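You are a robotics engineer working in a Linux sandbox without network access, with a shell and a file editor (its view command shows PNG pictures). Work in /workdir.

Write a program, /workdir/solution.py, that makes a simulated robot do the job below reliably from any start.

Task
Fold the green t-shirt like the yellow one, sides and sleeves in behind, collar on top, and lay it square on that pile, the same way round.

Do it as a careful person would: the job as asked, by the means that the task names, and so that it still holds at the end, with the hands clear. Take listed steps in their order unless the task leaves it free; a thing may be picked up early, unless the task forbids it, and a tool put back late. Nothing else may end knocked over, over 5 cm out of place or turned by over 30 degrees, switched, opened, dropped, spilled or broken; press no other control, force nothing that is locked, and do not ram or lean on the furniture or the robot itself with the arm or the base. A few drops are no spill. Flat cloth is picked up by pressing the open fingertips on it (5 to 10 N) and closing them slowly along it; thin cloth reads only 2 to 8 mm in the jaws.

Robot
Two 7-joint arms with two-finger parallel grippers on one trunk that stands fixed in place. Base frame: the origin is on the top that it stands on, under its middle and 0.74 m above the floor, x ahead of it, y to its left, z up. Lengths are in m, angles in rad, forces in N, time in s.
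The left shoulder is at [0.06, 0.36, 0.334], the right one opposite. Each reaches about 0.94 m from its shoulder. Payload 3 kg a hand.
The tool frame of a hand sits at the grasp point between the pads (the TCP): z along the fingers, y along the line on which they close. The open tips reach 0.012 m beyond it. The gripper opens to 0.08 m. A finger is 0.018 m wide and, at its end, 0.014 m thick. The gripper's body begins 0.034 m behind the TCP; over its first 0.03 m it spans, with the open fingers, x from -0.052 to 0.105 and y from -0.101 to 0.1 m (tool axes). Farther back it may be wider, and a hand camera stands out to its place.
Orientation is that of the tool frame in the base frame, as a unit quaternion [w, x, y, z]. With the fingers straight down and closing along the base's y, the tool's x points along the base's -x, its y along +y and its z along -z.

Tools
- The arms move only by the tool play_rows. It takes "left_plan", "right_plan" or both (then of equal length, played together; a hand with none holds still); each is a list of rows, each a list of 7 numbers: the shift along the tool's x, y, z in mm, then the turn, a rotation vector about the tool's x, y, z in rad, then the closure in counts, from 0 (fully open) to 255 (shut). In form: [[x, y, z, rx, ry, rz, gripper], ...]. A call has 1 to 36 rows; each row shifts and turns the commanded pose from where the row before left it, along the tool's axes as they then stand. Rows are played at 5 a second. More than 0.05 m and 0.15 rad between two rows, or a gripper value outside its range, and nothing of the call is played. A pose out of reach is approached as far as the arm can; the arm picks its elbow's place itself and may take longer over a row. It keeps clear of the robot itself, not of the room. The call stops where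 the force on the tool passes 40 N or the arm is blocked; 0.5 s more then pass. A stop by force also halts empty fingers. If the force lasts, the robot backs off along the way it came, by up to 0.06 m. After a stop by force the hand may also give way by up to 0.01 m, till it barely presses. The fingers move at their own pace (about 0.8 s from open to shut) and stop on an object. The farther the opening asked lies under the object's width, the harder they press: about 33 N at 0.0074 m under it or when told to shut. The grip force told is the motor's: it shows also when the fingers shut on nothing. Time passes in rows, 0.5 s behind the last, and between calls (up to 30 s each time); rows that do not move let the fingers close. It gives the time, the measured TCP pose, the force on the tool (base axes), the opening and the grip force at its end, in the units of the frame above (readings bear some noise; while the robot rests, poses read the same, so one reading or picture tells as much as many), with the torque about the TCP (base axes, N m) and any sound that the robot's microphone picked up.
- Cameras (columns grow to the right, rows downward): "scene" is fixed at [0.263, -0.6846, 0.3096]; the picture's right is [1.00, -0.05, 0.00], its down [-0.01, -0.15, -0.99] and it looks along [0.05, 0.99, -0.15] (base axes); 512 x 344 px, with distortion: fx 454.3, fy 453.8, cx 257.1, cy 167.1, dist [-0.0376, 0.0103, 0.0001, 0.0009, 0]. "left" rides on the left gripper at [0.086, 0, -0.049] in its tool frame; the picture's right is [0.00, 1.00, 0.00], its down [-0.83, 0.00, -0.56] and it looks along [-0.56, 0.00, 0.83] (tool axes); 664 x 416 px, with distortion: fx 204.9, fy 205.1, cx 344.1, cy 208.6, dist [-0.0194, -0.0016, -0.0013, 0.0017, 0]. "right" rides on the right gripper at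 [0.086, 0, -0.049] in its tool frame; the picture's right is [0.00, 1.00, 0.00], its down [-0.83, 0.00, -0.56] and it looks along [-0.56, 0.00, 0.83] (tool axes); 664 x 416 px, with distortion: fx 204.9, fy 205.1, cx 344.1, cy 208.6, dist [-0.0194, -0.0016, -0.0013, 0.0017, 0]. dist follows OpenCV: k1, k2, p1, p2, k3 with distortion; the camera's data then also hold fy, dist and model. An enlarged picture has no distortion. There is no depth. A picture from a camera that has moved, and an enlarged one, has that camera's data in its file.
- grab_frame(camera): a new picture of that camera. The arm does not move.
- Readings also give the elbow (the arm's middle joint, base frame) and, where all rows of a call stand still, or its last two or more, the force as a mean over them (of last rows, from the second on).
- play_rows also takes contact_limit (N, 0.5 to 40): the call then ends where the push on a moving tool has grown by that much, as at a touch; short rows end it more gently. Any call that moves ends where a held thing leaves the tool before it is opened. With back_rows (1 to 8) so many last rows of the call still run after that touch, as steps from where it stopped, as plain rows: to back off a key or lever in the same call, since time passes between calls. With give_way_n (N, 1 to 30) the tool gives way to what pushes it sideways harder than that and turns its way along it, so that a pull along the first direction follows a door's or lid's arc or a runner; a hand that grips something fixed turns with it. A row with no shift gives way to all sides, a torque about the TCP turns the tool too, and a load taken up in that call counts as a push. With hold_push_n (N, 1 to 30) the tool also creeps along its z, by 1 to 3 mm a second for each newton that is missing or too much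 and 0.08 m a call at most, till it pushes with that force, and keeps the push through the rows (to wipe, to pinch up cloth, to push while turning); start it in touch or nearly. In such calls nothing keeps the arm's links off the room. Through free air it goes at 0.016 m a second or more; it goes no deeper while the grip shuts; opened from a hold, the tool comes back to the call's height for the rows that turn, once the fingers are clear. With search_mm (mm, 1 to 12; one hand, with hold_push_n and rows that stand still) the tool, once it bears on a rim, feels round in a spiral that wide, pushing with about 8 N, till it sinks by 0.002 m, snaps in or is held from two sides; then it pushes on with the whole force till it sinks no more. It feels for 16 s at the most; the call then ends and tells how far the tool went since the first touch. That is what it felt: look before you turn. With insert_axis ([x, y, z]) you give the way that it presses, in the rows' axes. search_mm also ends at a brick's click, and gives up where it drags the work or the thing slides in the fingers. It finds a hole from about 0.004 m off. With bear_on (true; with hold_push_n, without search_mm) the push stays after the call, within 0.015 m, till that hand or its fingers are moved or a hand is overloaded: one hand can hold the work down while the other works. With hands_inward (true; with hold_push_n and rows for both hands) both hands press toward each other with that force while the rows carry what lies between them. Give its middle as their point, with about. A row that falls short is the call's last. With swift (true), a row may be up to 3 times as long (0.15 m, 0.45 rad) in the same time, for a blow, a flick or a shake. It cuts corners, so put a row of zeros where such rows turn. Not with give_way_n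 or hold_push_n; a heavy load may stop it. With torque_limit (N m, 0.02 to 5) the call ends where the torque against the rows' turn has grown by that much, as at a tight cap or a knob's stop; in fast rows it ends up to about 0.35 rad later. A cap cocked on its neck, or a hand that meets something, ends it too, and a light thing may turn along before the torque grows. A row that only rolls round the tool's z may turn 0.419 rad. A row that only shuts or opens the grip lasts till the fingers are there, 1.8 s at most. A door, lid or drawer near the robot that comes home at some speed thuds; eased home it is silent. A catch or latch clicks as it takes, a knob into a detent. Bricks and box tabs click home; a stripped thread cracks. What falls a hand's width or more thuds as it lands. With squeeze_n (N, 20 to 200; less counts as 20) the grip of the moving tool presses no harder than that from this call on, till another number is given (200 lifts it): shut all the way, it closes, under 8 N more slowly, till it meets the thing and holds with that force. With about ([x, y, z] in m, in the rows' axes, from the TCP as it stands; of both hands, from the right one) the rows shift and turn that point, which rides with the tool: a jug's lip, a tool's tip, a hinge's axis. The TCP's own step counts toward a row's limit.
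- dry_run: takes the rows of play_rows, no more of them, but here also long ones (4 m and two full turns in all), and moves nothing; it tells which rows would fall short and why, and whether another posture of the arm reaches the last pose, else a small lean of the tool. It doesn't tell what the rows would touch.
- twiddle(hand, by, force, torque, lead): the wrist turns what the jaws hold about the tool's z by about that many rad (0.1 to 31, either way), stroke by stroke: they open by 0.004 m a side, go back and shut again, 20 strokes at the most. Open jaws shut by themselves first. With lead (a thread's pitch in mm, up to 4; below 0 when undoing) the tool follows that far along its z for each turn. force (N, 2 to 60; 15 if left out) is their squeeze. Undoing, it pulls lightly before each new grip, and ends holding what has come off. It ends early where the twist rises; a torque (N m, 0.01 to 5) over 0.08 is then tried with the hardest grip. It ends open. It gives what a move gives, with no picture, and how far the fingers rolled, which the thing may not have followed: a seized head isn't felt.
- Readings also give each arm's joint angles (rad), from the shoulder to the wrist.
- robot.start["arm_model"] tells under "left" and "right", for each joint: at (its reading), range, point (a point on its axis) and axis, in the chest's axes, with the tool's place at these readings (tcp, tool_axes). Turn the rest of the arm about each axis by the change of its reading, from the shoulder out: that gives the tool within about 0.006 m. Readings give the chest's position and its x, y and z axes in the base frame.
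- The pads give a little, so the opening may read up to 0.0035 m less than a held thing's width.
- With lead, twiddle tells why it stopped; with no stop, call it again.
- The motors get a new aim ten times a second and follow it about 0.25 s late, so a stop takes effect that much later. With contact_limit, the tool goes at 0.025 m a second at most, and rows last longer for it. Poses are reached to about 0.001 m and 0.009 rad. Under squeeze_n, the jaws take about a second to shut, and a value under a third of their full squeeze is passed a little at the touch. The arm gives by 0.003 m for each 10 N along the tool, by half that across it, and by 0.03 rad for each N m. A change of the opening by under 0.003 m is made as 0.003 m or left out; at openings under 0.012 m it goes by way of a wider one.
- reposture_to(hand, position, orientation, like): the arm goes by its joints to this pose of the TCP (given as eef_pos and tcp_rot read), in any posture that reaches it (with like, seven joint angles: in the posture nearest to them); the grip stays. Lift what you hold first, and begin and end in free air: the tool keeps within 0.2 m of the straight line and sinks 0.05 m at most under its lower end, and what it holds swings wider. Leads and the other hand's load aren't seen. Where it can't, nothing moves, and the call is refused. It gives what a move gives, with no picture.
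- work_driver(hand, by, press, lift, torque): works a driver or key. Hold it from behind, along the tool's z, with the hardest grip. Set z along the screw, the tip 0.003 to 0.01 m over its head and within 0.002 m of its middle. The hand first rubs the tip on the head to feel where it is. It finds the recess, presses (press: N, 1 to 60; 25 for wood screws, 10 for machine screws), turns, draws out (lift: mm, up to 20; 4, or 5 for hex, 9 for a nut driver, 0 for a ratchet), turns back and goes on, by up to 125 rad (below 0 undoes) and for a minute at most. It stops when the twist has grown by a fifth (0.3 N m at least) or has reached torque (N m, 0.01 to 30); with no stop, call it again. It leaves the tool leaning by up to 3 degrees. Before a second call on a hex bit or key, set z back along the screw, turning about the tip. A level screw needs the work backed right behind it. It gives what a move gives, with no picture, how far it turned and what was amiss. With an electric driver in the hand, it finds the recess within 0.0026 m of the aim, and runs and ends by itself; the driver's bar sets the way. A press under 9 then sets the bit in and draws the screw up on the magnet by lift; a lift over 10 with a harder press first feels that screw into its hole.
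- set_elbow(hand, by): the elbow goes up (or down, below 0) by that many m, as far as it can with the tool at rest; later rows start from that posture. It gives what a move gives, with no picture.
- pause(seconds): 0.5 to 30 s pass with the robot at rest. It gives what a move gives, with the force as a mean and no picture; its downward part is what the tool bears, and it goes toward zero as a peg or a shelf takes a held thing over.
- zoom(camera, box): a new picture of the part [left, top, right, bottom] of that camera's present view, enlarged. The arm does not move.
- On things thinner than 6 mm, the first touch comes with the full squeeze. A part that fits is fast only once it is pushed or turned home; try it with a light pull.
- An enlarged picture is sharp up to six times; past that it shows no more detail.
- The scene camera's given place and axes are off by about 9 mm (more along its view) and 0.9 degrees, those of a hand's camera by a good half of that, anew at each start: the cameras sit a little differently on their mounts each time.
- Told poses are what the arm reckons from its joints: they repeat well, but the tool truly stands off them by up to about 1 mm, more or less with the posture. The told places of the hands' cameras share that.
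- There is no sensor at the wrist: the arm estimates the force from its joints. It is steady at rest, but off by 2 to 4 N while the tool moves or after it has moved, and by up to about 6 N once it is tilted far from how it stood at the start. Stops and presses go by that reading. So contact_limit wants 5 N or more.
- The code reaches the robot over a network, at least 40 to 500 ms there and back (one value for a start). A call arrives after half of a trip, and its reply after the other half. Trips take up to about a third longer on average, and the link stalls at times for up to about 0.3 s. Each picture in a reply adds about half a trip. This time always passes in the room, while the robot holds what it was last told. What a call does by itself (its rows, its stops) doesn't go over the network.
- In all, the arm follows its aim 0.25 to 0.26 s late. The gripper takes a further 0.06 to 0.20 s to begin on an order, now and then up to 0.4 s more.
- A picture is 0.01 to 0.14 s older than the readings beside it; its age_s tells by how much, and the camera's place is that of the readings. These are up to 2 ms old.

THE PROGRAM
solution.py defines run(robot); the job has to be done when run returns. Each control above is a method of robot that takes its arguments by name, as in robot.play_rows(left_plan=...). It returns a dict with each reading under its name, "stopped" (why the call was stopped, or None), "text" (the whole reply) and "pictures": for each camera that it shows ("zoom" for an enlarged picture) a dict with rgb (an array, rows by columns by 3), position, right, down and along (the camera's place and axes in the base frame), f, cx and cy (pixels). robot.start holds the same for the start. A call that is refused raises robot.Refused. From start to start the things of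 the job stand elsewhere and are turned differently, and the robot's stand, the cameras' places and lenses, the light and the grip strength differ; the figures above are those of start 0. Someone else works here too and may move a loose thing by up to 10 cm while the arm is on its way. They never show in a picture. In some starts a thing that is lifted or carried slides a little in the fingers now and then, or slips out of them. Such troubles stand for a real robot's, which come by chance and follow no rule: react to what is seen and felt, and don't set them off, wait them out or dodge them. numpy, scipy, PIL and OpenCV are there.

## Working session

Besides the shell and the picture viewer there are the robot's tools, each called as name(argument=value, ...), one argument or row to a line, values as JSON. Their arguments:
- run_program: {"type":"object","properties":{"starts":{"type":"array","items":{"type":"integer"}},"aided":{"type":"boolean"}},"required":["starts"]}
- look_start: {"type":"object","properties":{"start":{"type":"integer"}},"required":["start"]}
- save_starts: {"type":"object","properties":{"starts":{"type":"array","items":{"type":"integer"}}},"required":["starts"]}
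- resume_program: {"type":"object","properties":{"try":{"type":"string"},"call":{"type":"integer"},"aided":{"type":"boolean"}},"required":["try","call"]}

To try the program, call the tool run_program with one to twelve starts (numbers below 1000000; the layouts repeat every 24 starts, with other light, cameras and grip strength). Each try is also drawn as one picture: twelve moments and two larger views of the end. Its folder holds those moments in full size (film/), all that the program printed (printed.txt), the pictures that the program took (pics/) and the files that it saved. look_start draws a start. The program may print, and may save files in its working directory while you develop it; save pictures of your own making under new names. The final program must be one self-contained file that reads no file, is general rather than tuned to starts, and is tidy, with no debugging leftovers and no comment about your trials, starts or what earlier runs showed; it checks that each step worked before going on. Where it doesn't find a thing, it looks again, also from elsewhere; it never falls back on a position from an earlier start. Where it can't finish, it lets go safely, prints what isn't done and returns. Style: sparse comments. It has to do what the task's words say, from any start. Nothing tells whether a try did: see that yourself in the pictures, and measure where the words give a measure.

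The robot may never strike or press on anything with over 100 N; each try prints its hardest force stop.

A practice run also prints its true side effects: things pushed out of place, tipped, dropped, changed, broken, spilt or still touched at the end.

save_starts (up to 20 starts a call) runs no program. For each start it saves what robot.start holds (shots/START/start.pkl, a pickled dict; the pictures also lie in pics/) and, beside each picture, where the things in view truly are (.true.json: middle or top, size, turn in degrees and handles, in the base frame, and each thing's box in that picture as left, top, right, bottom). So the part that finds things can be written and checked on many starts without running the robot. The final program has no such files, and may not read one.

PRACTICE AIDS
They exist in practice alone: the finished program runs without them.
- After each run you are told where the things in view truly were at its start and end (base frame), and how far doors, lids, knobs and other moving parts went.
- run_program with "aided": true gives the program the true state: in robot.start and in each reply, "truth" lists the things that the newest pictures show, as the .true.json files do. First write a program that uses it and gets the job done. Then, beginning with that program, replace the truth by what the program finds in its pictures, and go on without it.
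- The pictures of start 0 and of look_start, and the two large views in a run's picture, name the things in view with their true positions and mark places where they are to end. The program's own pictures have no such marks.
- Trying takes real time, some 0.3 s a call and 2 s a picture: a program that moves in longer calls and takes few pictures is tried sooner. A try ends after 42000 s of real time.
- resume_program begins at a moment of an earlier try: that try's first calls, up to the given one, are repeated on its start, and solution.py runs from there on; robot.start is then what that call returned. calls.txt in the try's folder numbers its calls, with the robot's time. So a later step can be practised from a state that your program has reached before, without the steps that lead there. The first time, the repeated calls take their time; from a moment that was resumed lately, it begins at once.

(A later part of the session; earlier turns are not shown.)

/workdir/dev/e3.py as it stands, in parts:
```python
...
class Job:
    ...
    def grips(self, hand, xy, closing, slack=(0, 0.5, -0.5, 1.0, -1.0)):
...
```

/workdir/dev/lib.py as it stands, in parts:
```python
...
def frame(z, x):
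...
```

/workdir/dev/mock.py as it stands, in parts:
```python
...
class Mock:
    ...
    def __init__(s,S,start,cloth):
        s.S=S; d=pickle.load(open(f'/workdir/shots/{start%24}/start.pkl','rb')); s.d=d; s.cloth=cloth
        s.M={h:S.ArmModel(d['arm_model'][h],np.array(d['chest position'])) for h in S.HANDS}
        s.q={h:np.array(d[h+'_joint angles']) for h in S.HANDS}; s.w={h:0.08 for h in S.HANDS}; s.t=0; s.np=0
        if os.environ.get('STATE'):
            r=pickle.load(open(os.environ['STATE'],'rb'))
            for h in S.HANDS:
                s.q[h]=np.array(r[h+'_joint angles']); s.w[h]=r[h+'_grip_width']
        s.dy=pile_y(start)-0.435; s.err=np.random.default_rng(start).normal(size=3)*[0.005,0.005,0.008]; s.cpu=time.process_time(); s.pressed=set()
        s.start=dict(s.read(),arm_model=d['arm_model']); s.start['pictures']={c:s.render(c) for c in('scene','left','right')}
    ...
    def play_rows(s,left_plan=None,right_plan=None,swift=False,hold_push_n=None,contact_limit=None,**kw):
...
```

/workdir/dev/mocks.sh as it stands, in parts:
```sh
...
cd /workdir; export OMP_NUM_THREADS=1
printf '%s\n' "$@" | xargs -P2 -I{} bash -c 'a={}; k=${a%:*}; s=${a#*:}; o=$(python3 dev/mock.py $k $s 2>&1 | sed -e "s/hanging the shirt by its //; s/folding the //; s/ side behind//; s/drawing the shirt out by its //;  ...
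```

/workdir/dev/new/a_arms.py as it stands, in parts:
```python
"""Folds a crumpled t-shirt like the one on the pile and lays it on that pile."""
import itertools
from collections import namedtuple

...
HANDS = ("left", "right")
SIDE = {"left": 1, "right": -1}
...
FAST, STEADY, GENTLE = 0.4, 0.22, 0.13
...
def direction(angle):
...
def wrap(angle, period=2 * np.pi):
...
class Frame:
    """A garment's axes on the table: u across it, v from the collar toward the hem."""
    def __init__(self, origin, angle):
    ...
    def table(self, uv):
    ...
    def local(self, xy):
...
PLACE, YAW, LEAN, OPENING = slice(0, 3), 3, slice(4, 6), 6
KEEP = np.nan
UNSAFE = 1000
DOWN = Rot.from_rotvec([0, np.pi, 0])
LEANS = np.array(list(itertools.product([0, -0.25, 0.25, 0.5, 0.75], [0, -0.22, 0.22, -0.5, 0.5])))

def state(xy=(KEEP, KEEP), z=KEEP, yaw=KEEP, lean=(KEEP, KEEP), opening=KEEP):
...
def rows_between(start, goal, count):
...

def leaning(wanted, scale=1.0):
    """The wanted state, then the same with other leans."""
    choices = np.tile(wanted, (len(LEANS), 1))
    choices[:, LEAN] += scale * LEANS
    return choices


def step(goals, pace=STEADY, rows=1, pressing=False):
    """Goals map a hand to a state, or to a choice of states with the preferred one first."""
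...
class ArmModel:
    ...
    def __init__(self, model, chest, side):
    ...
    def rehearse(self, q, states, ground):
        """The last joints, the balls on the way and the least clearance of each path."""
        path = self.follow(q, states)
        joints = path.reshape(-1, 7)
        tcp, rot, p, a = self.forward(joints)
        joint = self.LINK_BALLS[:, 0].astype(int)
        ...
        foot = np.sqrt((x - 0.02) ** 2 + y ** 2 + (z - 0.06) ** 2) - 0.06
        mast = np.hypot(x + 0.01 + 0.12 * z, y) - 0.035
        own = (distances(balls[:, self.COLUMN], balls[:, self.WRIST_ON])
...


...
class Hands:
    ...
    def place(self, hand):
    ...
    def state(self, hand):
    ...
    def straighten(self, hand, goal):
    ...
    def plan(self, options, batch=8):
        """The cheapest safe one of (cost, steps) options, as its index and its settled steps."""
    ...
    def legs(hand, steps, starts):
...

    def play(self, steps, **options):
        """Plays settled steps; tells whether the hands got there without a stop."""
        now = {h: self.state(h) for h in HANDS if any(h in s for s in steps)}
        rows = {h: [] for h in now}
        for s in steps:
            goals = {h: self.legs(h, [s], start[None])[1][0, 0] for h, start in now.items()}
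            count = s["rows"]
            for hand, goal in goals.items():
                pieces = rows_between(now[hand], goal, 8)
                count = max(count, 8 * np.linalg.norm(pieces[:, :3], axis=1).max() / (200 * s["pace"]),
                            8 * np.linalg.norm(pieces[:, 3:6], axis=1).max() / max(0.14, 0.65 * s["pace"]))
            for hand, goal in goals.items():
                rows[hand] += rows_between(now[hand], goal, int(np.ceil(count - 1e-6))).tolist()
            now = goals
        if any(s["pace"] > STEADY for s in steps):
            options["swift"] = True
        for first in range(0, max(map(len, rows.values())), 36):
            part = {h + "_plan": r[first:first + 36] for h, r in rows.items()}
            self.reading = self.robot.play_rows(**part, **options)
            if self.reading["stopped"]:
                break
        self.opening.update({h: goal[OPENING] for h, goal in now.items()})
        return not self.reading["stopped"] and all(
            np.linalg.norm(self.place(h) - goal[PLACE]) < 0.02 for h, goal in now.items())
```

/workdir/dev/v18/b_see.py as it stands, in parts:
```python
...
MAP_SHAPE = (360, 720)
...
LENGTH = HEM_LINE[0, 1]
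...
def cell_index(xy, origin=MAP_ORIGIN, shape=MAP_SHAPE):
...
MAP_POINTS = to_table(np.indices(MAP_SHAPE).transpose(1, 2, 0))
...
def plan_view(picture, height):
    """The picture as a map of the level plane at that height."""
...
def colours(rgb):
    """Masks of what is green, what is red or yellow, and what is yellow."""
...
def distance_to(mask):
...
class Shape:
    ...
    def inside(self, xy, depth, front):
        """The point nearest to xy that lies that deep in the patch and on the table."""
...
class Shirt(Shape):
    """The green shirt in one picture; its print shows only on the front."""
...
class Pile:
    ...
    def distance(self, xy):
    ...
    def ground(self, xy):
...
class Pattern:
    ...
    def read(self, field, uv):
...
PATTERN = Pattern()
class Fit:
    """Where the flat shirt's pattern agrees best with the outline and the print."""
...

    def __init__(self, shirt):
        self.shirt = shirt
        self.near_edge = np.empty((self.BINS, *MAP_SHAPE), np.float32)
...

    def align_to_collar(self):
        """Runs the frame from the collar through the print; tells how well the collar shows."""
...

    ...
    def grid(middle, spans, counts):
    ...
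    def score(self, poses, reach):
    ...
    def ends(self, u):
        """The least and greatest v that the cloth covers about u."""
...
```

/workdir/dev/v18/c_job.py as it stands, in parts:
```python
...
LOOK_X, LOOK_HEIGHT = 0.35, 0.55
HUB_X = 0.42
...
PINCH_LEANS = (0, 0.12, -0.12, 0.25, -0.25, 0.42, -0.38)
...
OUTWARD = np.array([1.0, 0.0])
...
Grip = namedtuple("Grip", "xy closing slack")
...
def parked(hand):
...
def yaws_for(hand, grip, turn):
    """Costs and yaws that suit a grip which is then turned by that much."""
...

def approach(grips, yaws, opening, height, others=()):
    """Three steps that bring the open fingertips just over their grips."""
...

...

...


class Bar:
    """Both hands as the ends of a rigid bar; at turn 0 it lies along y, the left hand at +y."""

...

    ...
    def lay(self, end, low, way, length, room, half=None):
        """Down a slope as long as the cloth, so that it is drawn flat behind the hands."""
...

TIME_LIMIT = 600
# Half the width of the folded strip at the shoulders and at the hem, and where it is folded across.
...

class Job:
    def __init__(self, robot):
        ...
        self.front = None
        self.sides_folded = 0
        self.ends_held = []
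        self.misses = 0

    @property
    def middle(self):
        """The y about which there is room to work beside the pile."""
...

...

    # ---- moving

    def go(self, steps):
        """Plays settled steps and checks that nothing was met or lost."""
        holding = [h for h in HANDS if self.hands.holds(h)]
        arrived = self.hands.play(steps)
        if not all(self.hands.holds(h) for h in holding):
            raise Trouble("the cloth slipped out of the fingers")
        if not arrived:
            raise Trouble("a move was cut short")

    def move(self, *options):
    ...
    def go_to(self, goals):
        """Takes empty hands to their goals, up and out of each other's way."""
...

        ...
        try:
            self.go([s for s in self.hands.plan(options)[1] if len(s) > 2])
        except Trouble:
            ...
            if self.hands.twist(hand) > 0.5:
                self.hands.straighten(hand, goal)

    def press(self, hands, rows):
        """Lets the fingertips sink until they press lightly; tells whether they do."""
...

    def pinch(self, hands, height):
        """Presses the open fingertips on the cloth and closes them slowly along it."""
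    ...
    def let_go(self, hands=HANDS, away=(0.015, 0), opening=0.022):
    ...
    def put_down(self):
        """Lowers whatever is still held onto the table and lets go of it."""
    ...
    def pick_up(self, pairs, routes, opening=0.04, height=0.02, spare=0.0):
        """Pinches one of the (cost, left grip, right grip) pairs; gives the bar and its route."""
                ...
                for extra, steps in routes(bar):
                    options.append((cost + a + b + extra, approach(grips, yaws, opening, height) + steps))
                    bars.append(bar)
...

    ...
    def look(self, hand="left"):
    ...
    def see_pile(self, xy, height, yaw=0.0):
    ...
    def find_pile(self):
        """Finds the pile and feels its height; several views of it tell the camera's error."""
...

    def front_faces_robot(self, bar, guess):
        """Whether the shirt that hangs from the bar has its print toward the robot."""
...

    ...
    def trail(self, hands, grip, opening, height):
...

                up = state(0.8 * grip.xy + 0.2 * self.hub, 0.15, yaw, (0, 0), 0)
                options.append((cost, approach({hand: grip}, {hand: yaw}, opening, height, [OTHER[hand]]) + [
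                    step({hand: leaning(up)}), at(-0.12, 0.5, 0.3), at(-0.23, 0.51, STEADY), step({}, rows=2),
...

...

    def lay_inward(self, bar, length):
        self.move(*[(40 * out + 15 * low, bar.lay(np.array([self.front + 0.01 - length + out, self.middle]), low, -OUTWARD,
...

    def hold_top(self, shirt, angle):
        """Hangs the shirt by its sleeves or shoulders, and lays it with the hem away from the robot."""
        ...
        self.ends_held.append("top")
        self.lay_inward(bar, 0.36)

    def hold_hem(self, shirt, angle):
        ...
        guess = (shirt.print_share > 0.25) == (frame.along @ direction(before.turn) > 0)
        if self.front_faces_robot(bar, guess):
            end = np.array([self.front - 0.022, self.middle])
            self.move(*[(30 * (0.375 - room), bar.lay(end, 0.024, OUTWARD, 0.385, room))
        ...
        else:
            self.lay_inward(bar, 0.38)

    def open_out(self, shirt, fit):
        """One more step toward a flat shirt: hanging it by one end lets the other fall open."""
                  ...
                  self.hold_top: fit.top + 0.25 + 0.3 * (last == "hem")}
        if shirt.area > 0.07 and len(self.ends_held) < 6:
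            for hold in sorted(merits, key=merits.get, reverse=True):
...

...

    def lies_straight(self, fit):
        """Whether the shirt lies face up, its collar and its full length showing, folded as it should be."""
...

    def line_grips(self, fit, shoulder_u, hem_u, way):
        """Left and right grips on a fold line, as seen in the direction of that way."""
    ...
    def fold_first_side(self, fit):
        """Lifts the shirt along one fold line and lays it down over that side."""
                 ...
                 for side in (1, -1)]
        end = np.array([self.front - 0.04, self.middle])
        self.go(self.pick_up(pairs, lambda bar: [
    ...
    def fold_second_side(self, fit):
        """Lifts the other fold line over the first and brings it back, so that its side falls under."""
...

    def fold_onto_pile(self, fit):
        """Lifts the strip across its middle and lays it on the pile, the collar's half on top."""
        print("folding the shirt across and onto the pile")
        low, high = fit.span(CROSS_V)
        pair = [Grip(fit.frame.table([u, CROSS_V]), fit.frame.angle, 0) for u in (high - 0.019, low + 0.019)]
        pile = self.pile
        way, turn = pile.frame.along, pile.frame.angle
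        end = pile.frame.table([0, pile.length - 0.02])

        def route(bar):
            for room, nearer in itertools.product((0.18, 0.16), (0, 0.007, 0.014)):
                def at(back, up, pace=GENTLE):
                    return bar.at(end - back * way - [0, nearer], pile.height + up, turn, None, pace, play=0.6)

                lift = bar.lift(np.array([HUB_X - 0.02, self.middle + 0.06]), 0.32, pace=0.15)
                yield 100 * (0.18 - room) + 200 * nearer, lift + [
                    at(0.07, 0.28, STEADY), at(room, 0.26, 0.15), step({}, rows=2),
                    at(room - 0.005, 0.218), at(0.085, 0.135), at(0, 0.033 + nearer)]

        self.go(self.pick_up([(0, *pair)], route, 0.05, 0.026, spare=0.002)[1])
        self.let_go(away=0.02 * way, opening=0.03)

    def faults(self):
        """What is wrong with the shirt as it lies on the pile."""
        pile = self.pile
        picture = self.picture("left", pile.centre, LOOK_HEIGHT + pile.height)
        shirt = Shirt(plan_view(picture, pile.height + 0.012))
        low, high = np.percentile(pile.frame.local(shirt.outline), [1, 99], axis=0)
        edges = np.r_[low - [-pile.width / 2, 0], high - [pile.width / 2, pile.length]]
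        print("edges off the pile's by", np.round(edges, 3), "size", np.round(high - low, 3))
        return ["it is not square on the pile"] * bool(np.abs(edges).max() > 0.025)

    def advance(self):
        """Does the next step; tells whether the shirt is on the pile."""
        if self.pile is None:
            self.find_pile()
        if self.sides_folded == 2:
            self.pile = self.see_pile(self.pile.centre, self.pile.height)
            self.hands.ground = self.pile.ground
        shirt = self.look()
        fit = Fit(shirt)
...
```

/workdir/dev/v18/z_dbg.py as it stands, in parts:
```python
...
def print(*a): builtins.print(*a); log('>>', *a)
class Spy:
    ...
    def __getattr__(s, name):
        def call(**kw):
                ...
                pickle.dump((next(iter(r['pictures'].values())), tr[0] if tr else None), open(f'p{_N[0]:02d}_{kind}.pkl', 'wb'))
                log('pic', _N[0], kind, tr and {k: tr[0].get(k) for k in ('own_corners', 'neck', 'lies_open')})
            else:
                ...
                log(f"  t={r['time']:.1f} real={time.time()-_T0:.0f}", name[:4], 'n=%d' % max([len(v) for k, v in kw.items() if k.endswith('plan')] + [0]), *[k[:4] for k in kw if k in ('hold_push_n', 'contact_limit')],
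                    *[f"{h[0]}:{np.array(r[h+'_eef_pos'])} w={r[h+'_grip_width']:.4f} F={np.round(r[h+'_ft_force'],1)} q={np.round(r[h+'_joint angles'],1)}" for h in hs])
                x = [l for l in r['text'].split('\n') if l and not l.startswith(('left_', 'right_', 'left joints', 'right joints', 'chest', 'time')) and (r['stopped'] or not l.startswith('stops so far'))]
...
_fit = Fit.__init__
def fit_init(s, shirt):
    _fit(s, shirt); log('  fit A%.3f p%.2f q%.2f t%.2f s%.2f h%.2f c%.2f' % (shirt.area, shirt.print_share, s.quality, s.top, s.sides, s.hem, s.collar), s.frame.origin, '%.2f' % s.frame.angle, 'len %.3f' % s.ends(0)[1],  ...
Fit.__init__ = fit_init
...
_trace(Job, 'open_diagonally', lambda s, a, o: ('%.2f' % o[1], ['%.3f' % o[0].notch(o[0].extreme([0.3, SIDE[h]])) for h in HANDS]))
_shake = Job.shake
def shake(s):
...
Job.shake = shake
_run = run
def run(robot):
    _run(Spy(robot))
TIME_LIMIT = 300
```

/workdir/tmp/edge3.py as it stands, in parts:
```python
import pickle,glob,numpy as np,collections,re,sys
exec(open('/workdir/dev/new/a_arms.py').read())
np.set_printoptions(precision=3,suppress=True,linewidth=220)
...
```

View /workdir/tmp/a.png

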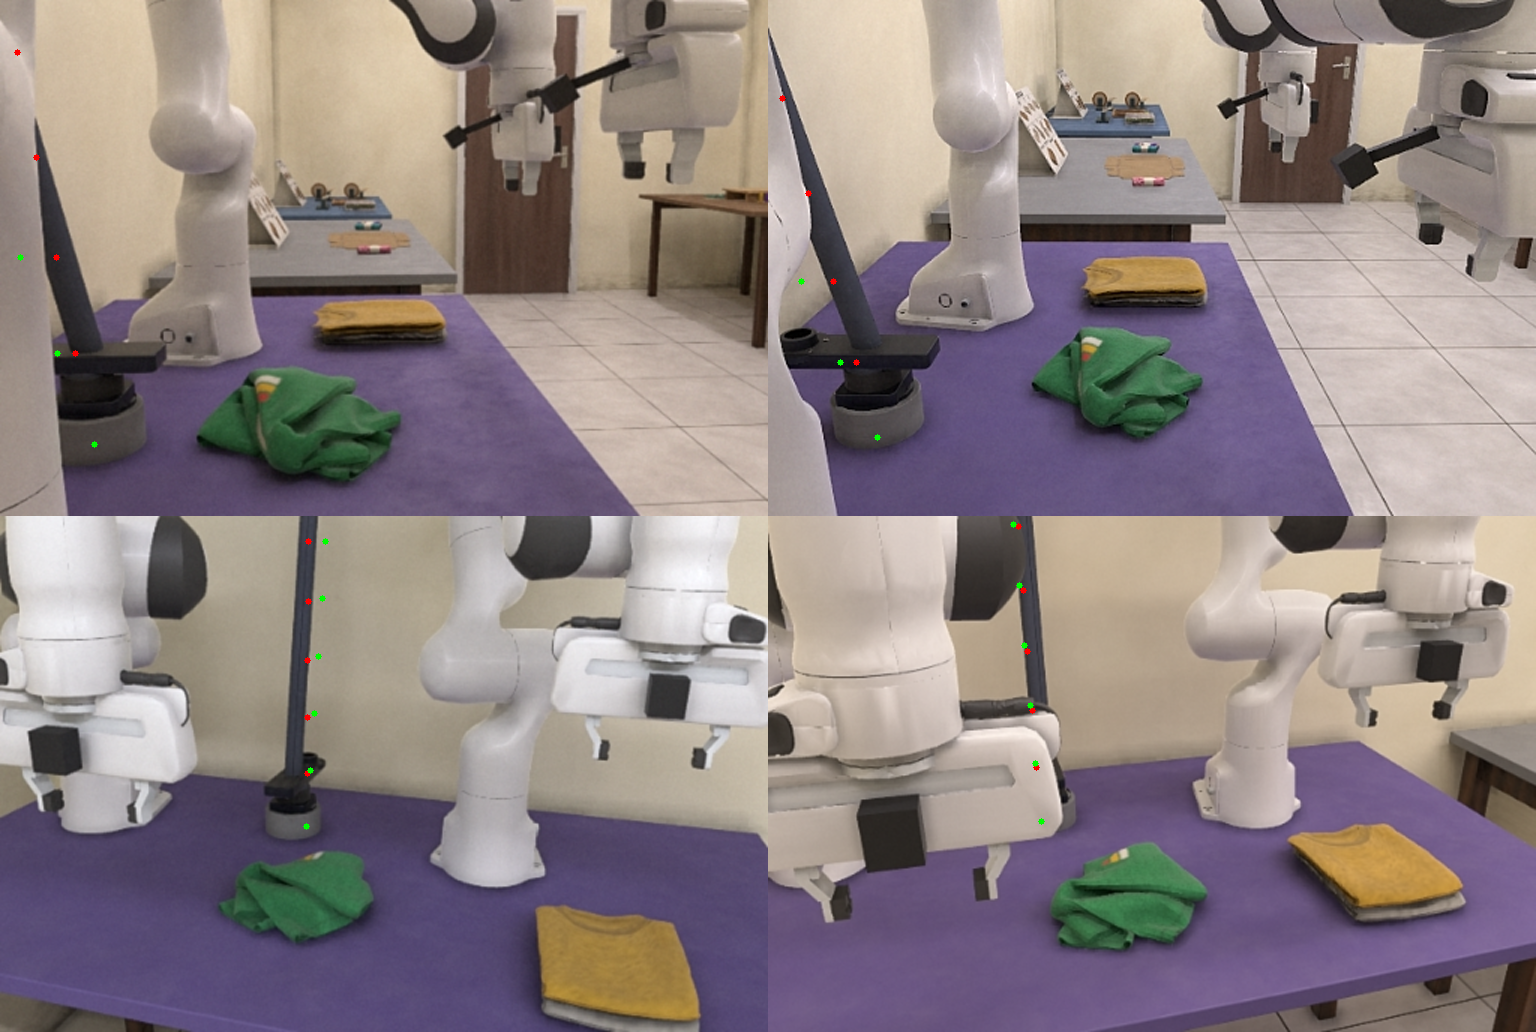

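```bash
cd /workdir; python3 - <<'E'
def edit(p):
    global s,path
    path=p; s=open(p).read()
def rep(a,b):
    global s
    assert s.count(a)==1,(s.count(a),a)
    s=s.replace(a,b)
def between(a,b,new):
    global s
    i=s.index(a); j=s.index(b,i) if b else len(s); s=s[:i]+new+s[j:]
def save(): open(path,'w').write(s)
edit('dev/new/a_arms.py')
rep("np.hypot(x + 0.01 + 0.12 * z, y) - 0.035","np.hypot(x + 0.16 * z, y) - 0.022")
between("    def play(self, steps, **options):",None,'''    def play(self, steps, **options):
        """Plays settled steps; tells whether the hands got there without a stop."""
        now = {h: self.state(h) for h in HANDS if any(h in s for s in steps)}
        rows, total = {h: [] for h in now}, 0
        for n, s in enumerate(steps):
            goals = {h: self.legs(h, [s], start[None])[1][0, 0] for h, start in now.items()}
            count = max([s["rows"]] + [rows_needed(now[h], goals[h], s["pace"]) for h in now])
            if n and total + count > MOST_ROWS:
                self.play(steps[:n], **options)
                return not self.reading["stopped"] and self.play(steps[n:], **options)
            for hand in now:
                rows[hand] += rows_between(now[hand], goals[hand], count).tolist()
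            now, total = goals, total + count
        if any(s["pace"] > STEADY for s in steps):
            options["swift"] = True
        for first in range(0, total if now else 0, MOST_ROWS):
            part = {h + "_plan": r[first:first + MOST_ROWS] for h, r in rows.items()}
            self.reading = self.robot.play_rows(**part, **options)
            if self.reading["stopped"]:
                break
        self.opening.update({h: goal[OPENING] for h, goal in now.items()})
        return not self.reading["stopped"] and all(
            np.linalg.norm(self.place(h) - goal[PLACE]) < 0.015 for h, goal in now.items())
''')
rep('''def leaning(wanted''','''def rows_needed(start, goal, pace):
    pieces = rows_between(start, goal, 8)
    shift, turn = (8 * np.linalg.norm(part, axis=1).max() for part in (pieces[:, :3], pieces[:, 3:6]))
    return int(np.ceil(max(shift / (200 * pace), turn / max(0.14, 0.65 * pace)) - 1e-6))


def leaning(wanted''')
rep("UNSAFE = 1000\n","UNSAFE = 1000\nMOST_ROWS = 36\n")
save()

edit('dev/new/b_see.py')
between("    def __init__(self, shirt):\n        self.shirt = shirt","    def align_to_collar",'''    def __init__(self, shirt, angle=None):
        self.shirt = shirt
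        self.near_edge = np.empty((self.BINS, *MAP_SHAPE), np.float32)
        for k in range(self.BINS):
            alike = np.abs(wrap(shirt.normals - 2 * np.pi * k / self.BINS)) < 0.5
            mask = np.zeros(MAP_SHAPE, bool)
            mask[cell_index(shirt.outline[alike])] = True
            self.near_edge[k] = np.minimum(distance_to(mask), 1)
        # A pose: where the patch's centre lies in the shirt's frame, and that frame's angle.
        self.quality, pose = self.best_pose() if angle is None else (0, np.array([0, 0.11, angle]))
        self.frame = Frame(Frame(shirt.centre, pose[2]).table(-pose[:2]), pose[2])
        support = self.support(pose[None], 0.014)[0]
        self.top, self.sides, self.hem = (support[PATTERN.part == p].mean() for p in ("top", "sides", "hem"))
        self.collar = self.align_to_collar() if shirt.print_share > 0.7 else 0

    def best_pose(self):
        poses = self.grid([0, 0.2, 0], [0.09, 0.108, np.pi], [11, 13, 61])
        scores = self.score(poses, 0.018)
        rivals = []
        for _ in range(6):
            pose = poses[np.argmax(scores)]
            scores[np.all(np.abs(wrap(poses - pose)) < [0.04, 0.04, 0.3], 1)] = -np.inf
            for span, reach in ((0.018, 0.012), (0.006, 0.009)):
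                close = self.grid(pose, [span, span, 5 * span], [7, 7, 7])
                fine = self.score(close, reach)
                pose = close[np.argmax(fine)]
            rivals.append((fine.max(), pose))
        return max(rivals, key=lambda r: r[0])

''')
save()

edit('dev/new/c_job.py')
between("def approach(grips","class Bar:",'')
rep('''    def press(self, hands, rows):''','''    def approach(self, grips, yaws, opening, height, others=()):
        """Three steps that bring the open fingertips just over their grips."""
        def touching(hand, above):
            xy, axis = grips[hand].xy, direction(yaws[hand])
            return np.array([state(xy + axis * np.tan(lean) * (height - 0.004), self.pile.ground(xy) + height + above,
                                   yaws[hand], lean * axis, opening) for lean in PINCH_LEANS])

        def waiting(hand):
            x, y = grips[hand].xy
            return leaning(state((max(x, 0.33), y + 0.1 * SIDE[hand]), 0.24, yaws[hand], (0, 0), opening))

        return [step({**{h: waiting(h) for h in grips}, **{h: parked(h) for h in others}}, FAST),
                step({h: touching(h, 0.05) for h in grips}, FAST, pressing=True),
                step({h: touching(h, 0) for h in grips}, pressing=True)]

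    def press(self, hands, rows):''')
s=s.replace(" approach({"," self.approach({").replace(" approach(grips, yaws, opening, height) + steps"," self.approach(grips, yaws, opening, height) + steps")
rep('''        arrived = self.hands.play(steps)
''','''        arrived = self.hands.play(steps)
        if not arrived:
            self.hands.clearance = min(0.045, self.hands.clearance + 0.01)
            last = [s for s in steps if any(h in s for h in HANDS)][-1]
            arrived = not self.hands.reading["stopped"] and self.hands.play([{**last, "pace": GENTLE}])
''')
rep("if len(s) > 2])","if any(h in s for h in HANDS)])")
rep('''                self.hands.straighten(hand, goal)

''','''                with contextlib.suppress(self.robot.Refused):
                    self.hands.straighten(hand, goal)

''')
between("    @property\n    def middle","    # ---- moving",'''    def beside_pile(self, room):
        """The y nearest to the robot's middle that leaves that much room up to the pile."""
        return min(0.0, self.pile.centre[1] - self.pile.width / 2 - room)

    @property
    def middle(self):
        return self.beside_pile(0.3)

    @property
    def hub(self):
        return np.array([HUB_X, self.middle])

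''')
between("    def lay_inward(self","    def hold_top",'''    def lay_inward(self, bar, length, y):
        self.move(*[(40 * out + 15 * low, bar.lay(np.array([self.front + 0.01 - length + out, y]), low, -OUTWARD,
                                                  length, length + 0.01, min(bar.half, 0.14)))
                    for out in (0, 0.02, 0.045, 0.08) for low in (0.035, 0.06, 0.1)])
        self.let_go(away=(0.01, 0))

''')
rep("self.lay_inward(bar, 0.36)","self.lay_inward(bar, 0.36, self.middle)")
rep('''        if self.front_faces_robot(bar, guess):
            end = np.array([self.front - 0.022, self.middle])''','''        # Off the middle, the near end of a fold line is farther from the arm that takes it.
        y = min(self.middle, -0.05)
        if self.front_faces_robot(bar, guess):
            end = np.array([self.front - 0.022, y])''')
rep("self.lay_inward(bar, 0.38)","self.lay_inward(bar, 0.38, y)")
rep('''        self.sides_folded = 0
        last = self''','''        if self.sides_folded:
            self.sides_folded, self.ends_held = 0, ["fold"] * MOST_HOLDS
        last = self''')
rep("len(self.ends_held) < 6","len(self.ends_held) < MOST_HOLDS")
between("    def lies_straight(self","    def line_grips",'''    def sides_behind(self, fit):
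        """How many sides are folded, if the shirt lies straight and face up; else None."""
        if fit.collar < 0.45 or min(fit.ends(u)[1] for u in (-0.04, 0, 0.04)) < LENGTH - 0.07:
            return None
        spans = fit.spans()[1]
        count = np.sum(spans.min(0) < 0.115)
        folded = (spans[:5].min(0) > 0.06) & (spans.max(0) < 0.12) & (np.ptp(spans, axis=0) < 0.045)
        return count if count == folded.sum() <= self.sides_folded else None

''')
rep("end = np.array([self.front - 0.04, self.middle])","end = np.array([self.front - 0.035, self.beside_pile(0.26)])")
between("    def fold_onto_pile(self",None,'''    def fold_onto_pile(self, fit):
        """Lifts the strip across its middle and lays it on the pile, the collar's half on top."""
        print("folding the shirt across and onto the pile")
        stations, spans = fit.spans()
        skew, shift = np.polyfit(stations, (spans[:, 1] - spans[:, 0]) / 2, 1)
        strip = Frame(fit.frame.table([shift, 0]), fit.frame.angle + skew)
        v = CROSS_SHARE * np.clip(fit.ends(0)[1], LENGTH, LENGTH + 0.04)
        half = np.ptp(fit.span(v)) / 2
        # Grips well inside the edges hold the folded sides, which would else swing out.
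        pairs = [(150 * (2 * INSET - left - right), *(Grip(strip.table([u, v]), strip.angle, 0)
                                                     for u in (half - left, right - half)))
                 for left, right in ((INSET, INSET), (INSET, 0.028), (INSET, 0.018), (0.025, 0.02))]
        pile = self.pile
        way, turn = pile.frame.along, pile.frame.angle

        def route(bar):
            end = pile.frame.table([strip.local(bar.centre)[0], pile.length - 0.021])
            for room, nearer in itertools.product((0.18, 0.16), (0, 0.008)):
                def at(back, up, pace=GENTLE):
                    return bar.at(end - back * way - [0, nearer], pile.height + up, turn, None, pace, play=0.6)

                lift = bar.lift(np.array([HUB_X - 0.02, self.middle + 0.06]), 0.32, pace=0.15)
                yield 100 * (0.18 - room) + 300 * nearer, lift + [
                    at(0.07, 0.28, STEADY), at(room, 0.25, 0.15), step({}, rows=2),
                    at(room - 0.005, 0.214), at(0.085, 0.135), at(0, 0.033 + nearer)]

        self.go(self.pick_up(pairs, route, 0.05, 0.026, spare=0.002)[1])
        self.let_go(away=0.02 * way, opening=0.03)

    def shirt_on_pile(self, xy):
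        picture = self.picture("left", xy, LOOK_HEIGHT + self.pile.height)
        return plan_view(picture, self.pile.height + 0.016)

    def take_off_pile(self, shirt):
        print("taking the shirt off the pile")
        shirt = Shirt(self.shirt_on_pile(shirt.centre))
        grip = Grip(shirt.inside(shirt.centre, 0.04, self.front - 0.03), np.pi / 2, 0.7)
        carry = [step({"left": leaning(state(xy, z, -0.5, (0.3, 0), 0))})
                 for xy, z in (((0.38, grip.xy[1]), 0.3), (self.hub, 0.45))]
        steps = self.hands.plan([(cost, self.approach({"left": grip}, {"left": yaw}, 0.06, 0.05, ["right"]) + carry)
                                 for cost, yaw in yaws_for("left", grip, 0)])[1]
        self.go(steps[:3])
        self.pinch(["left"], 0.05)
        self.go(steps[3:])
        self.put_down()
        self.sides_folded, self.ends_held = 0, []

    def faults(self):
        """What is wrong with the shirt as it lies on the pile."""
        pile = self.pile
        rgb = self.shirt_on_pile(pile.centre)
        shirt = Shirt(rgb)
        low, high = np.percentile(pile.frame.local(shirt.outline), [0.5, 99.5], axis=0)
        # How far it stands out beyond the right, the collar's, the left and the far edge.
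        out = np.r_[[-pile.width / 2, 0] - low, high - [pile.width / 2, pile.length]]
        size = high - low - [pile.width, pile.length]
        fit = Fit(shirt, pile.frame.angle)
        collar = pile.frame.local(fit.frame.origin)[0] - (low[0] + high[0]) / 2
        bare = MAP_POINTS[colours(rgb)[2] & (distance_to(shirt.mask) > 0.03)]
        print("edges", np.round(out, 3), "size", np.round(size, 3), "collar %.3f %.2f" % (collar, fit.collar), len(bare))
        checks = {"it is not square on the pile": np.abs(out).max() > 0.022 or len(bare) > 200,
                  "it is not the size of the others": np.abs(size).max() > 0.025,
                  "its collar is not in the middle on top": fit.collar < 0.4 or abs(collar) > 0.02}
        return [fault for fault, found in checks.items() if found]

    def advance(self):
        """Does the next step; tells whether that was to lay the shirt on the pile."""
        if self.pile is None:
            self.find_pile()
        shirt = self.look()
        if np.mean(self.pile.distance(shirt.points) < 0) > 0.04:
            self.take_off_pile(shirt)
            self.pile = None
            return False
        fit = Fit(shirt)
        sides = self.sides_behind(fit)
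        if sides is None:
            self.open_out(shirt, fit)
        elif sides == 0:
            self.fold_first_side(fit)
        elif sides == 1:
            self.fold_second_side(fit)
        else:
            self.check_pile()
            self.fold_onto_pile(fit)
        return sides == 2


def run(robot):
    job = Job(robot)
    setbacks = 0
    while job.hands.reading["time"] < TIME_LIMIT and setbacks < 12:
        undone = ["the shirt is not folded and not on the pile"]
        try:
            if job.advance():
                undone = job.faults()
                if not undone or job.hands.reading["time"] > LAST_START:
                    break
                print("beginning again:", "; ".join(undone))
        except (Trouble, robot.Refused) as trouble:
            print("setback:", trouble)
            setbacks += 1
            with contextlib.suppress(Trouble, robot.Refused):
                job.put_down()
    with contextlib.suppress(Trouble, robot.Refused):
        job.go_to({h: parked(h) for h in HANDS})
    print("not done: " + "; ".join(undone) if undone else "done: the shirt lies folded on the pile")
''')
rep('''    def front_faces_robot''','''    def check_pile(self):
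        """Looks at the pile again, and finds it anew if it is not there any more."""
        try:
            pile = self.see_pile(self.pile.centre, self.pile.height)
            if np.linalg.norm(pile.centre - self.pile.centre) > 0.03:
                pile = self.see_pile(pile.centre, pile.height)
            self.pile, self.hands.ground = pile, pile.ground
        except Trouble:
            self.find_pile()

    def front_faces_robot''')
between("TIME_LIMIT = 600","class Job:",'''LAST_START, TIME_LIMIT = 600, 1000
MOST_HOLDS = 6
# Half the width of the folded strip at the shoulders and at the hem.
SHOULDER_V, SHOULDER_HALF, HEM_HALF = 0.045, 0.078, 0.088
# The strip is held at this share of its length, and this far from its edges.
CROSS_SHARE, INSET = 0.525, 0.04


''')
save()
edit('dev/new/a_arms.py'); rep("import itertools\n","import contextlib\nimport itertools\n"); save()

edit('dev/new/z_dbg.py')
rep("def fit_init(s, shirt):\n    _fit(s, shirt);","def fit_init(s, shirt, *a):\n    _fit(s, shirt, *a);")
rep("for k in ('own_corners', 'neck', 'lies_open')","for k in ('own_corners', 'neck', 'lies_open', 'corners', 'top_z')")
rep("q={np.round(r[h+'_joint angles'],1)}","q={np.round(r[h+'_joint angles'],2)}")
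between("_shake = Job.shake",None,'''_run = run
def run(robot):
    _run(Spy(robot))
LAST_START, TIME_LIMIT = 0, 290
''')
save()
edit('dev/mock.py'); rep("np.array(d['chest position'])) for h in S.HANDS}","np.array(d['chest position']),S.SIDE[h]) for h in S.HANDS}"); save()
E
dev/build.sh z_dbg.py; time dev/mocks.sh near:0 far:7 near:9 far:11 near:7 far:1
```

```text
== far:7: first;second;pile;edges [ 0.028 -0.025 -0.     0.004] size [ 0.028 -0.021] collar 0.002 0.00 12;not done: it is not square on the pile; it is not the size of the others; its collar is not in the middle on top;start 7 sim 94 real 12 ;
  find_pile [0.322 0.535] a 0.001 h 0.046 size 0.228 0.194 err [-0.001 -0.001  0.003] front 0.520
   infeasible:       1 plan 5 options  best ['1002.0']; repos 2
== near:9: first;second;pile;setback: the arms cannot get there;pile;setback: the arms cannot get there;pile;setback: the arms cannot get there;pile;setback: the arms cannot get there;pile;setback: the arms cannot get there;pile;setback: the arms cannot get there;pile;setback: the arms cannot get there;pile;setback: the arms cannot get there;pile;setback: the arms cannot get there;pile;setback: the arms cannot get there;pile;setback: the arms cannot get there;pile;setback: the arms cannot get there;not done: the shirt is not folded and not on the pile;start 9 sim 110 real 20 ;
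  find_pile [0.32  0.335] a 0.001 h 0.046 size 0.224 0.188 err [-0.001  0.004 -0.006] front 0.516
   infeasible:  repos 0
== far:11: first;second;setback: the arms cannot get there;second;setback: the arms cannot get there;second;setback: the arms cannot get there;second;setback: the arms cannot get there;second;setback: the arms cannot get there;second;setback: the arms cannot get there;second;setback: the arms cannot get there;second;setback: the arms cannot get there;second;setback: the arms cannot get there;second;setback: the arms cannot get there;second;setback: the arms cannot get there;second;setback: the arms cannot get there;not done: the shirt is not folded and not on the pile;start 11 sim 47 real 11 ;
  find_pile [0.323 0.334] a -0.001 h 0.046 size 0.236 0.198 err [-0.008 -0.     0.018] front 0.518
   infeasible:      12 plan 4 options  best ['1005.0']; repos 0
== near:0: first;second;tips;top;hem;top;hem;top;hem;tips;top;not done: the shirt is not folded and not on the pile;start 0 sim 353 real 50 ;
  find_pile [0.321 0.435] a -0.001 h 0.046 size 0.234 0.196 err [ 0.001 -0.001  0.012] front 0.516
   infeasible:  repos 3
== near:7: first;second;pile;edges [ 0.012 -0.021 -0.012  0.002] size [-0.    -0.019] collar 0.002 0.00 0;not done: its collar is not in the middle on top;start 7 sim 93 real 12 ;
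  find_pile [0.322 0.535] a 0.001 h 0.046 size 0.228 0.194 err [-0.001 -0.001  0.003] front 0.520
   infeasible:  repos 1
== far:1: first;second;pile;setback: the arms cannot get there;pile;setback: the arms cannot get there;pile;setback: the arms cannot get there;pile;setback: the arms cannot get there;pile;setback: the arms cannot get there;pile;setback: the arms cannot get there;pile;setback: the arms cannot get there;pile;setback: the arms cannot get there;pile;setback: the arms cannot get there;pile;setback: the arms cannot get there;pile;setback: the arms cannot get there;pile;setback: the arms cannot get there;not done: the shirt is not folded and not on the pile;start 1 sim 118 real 20 ;
  find_pile [0.321 0.435] a -0.001 h 0.046 size 0.232 0.196 err [-0.004 -0.001  0.008] front 0.518
   infeasible:  repos 1
real	1m11.411s
user	2m4.177s
sys	0m4.740s
```

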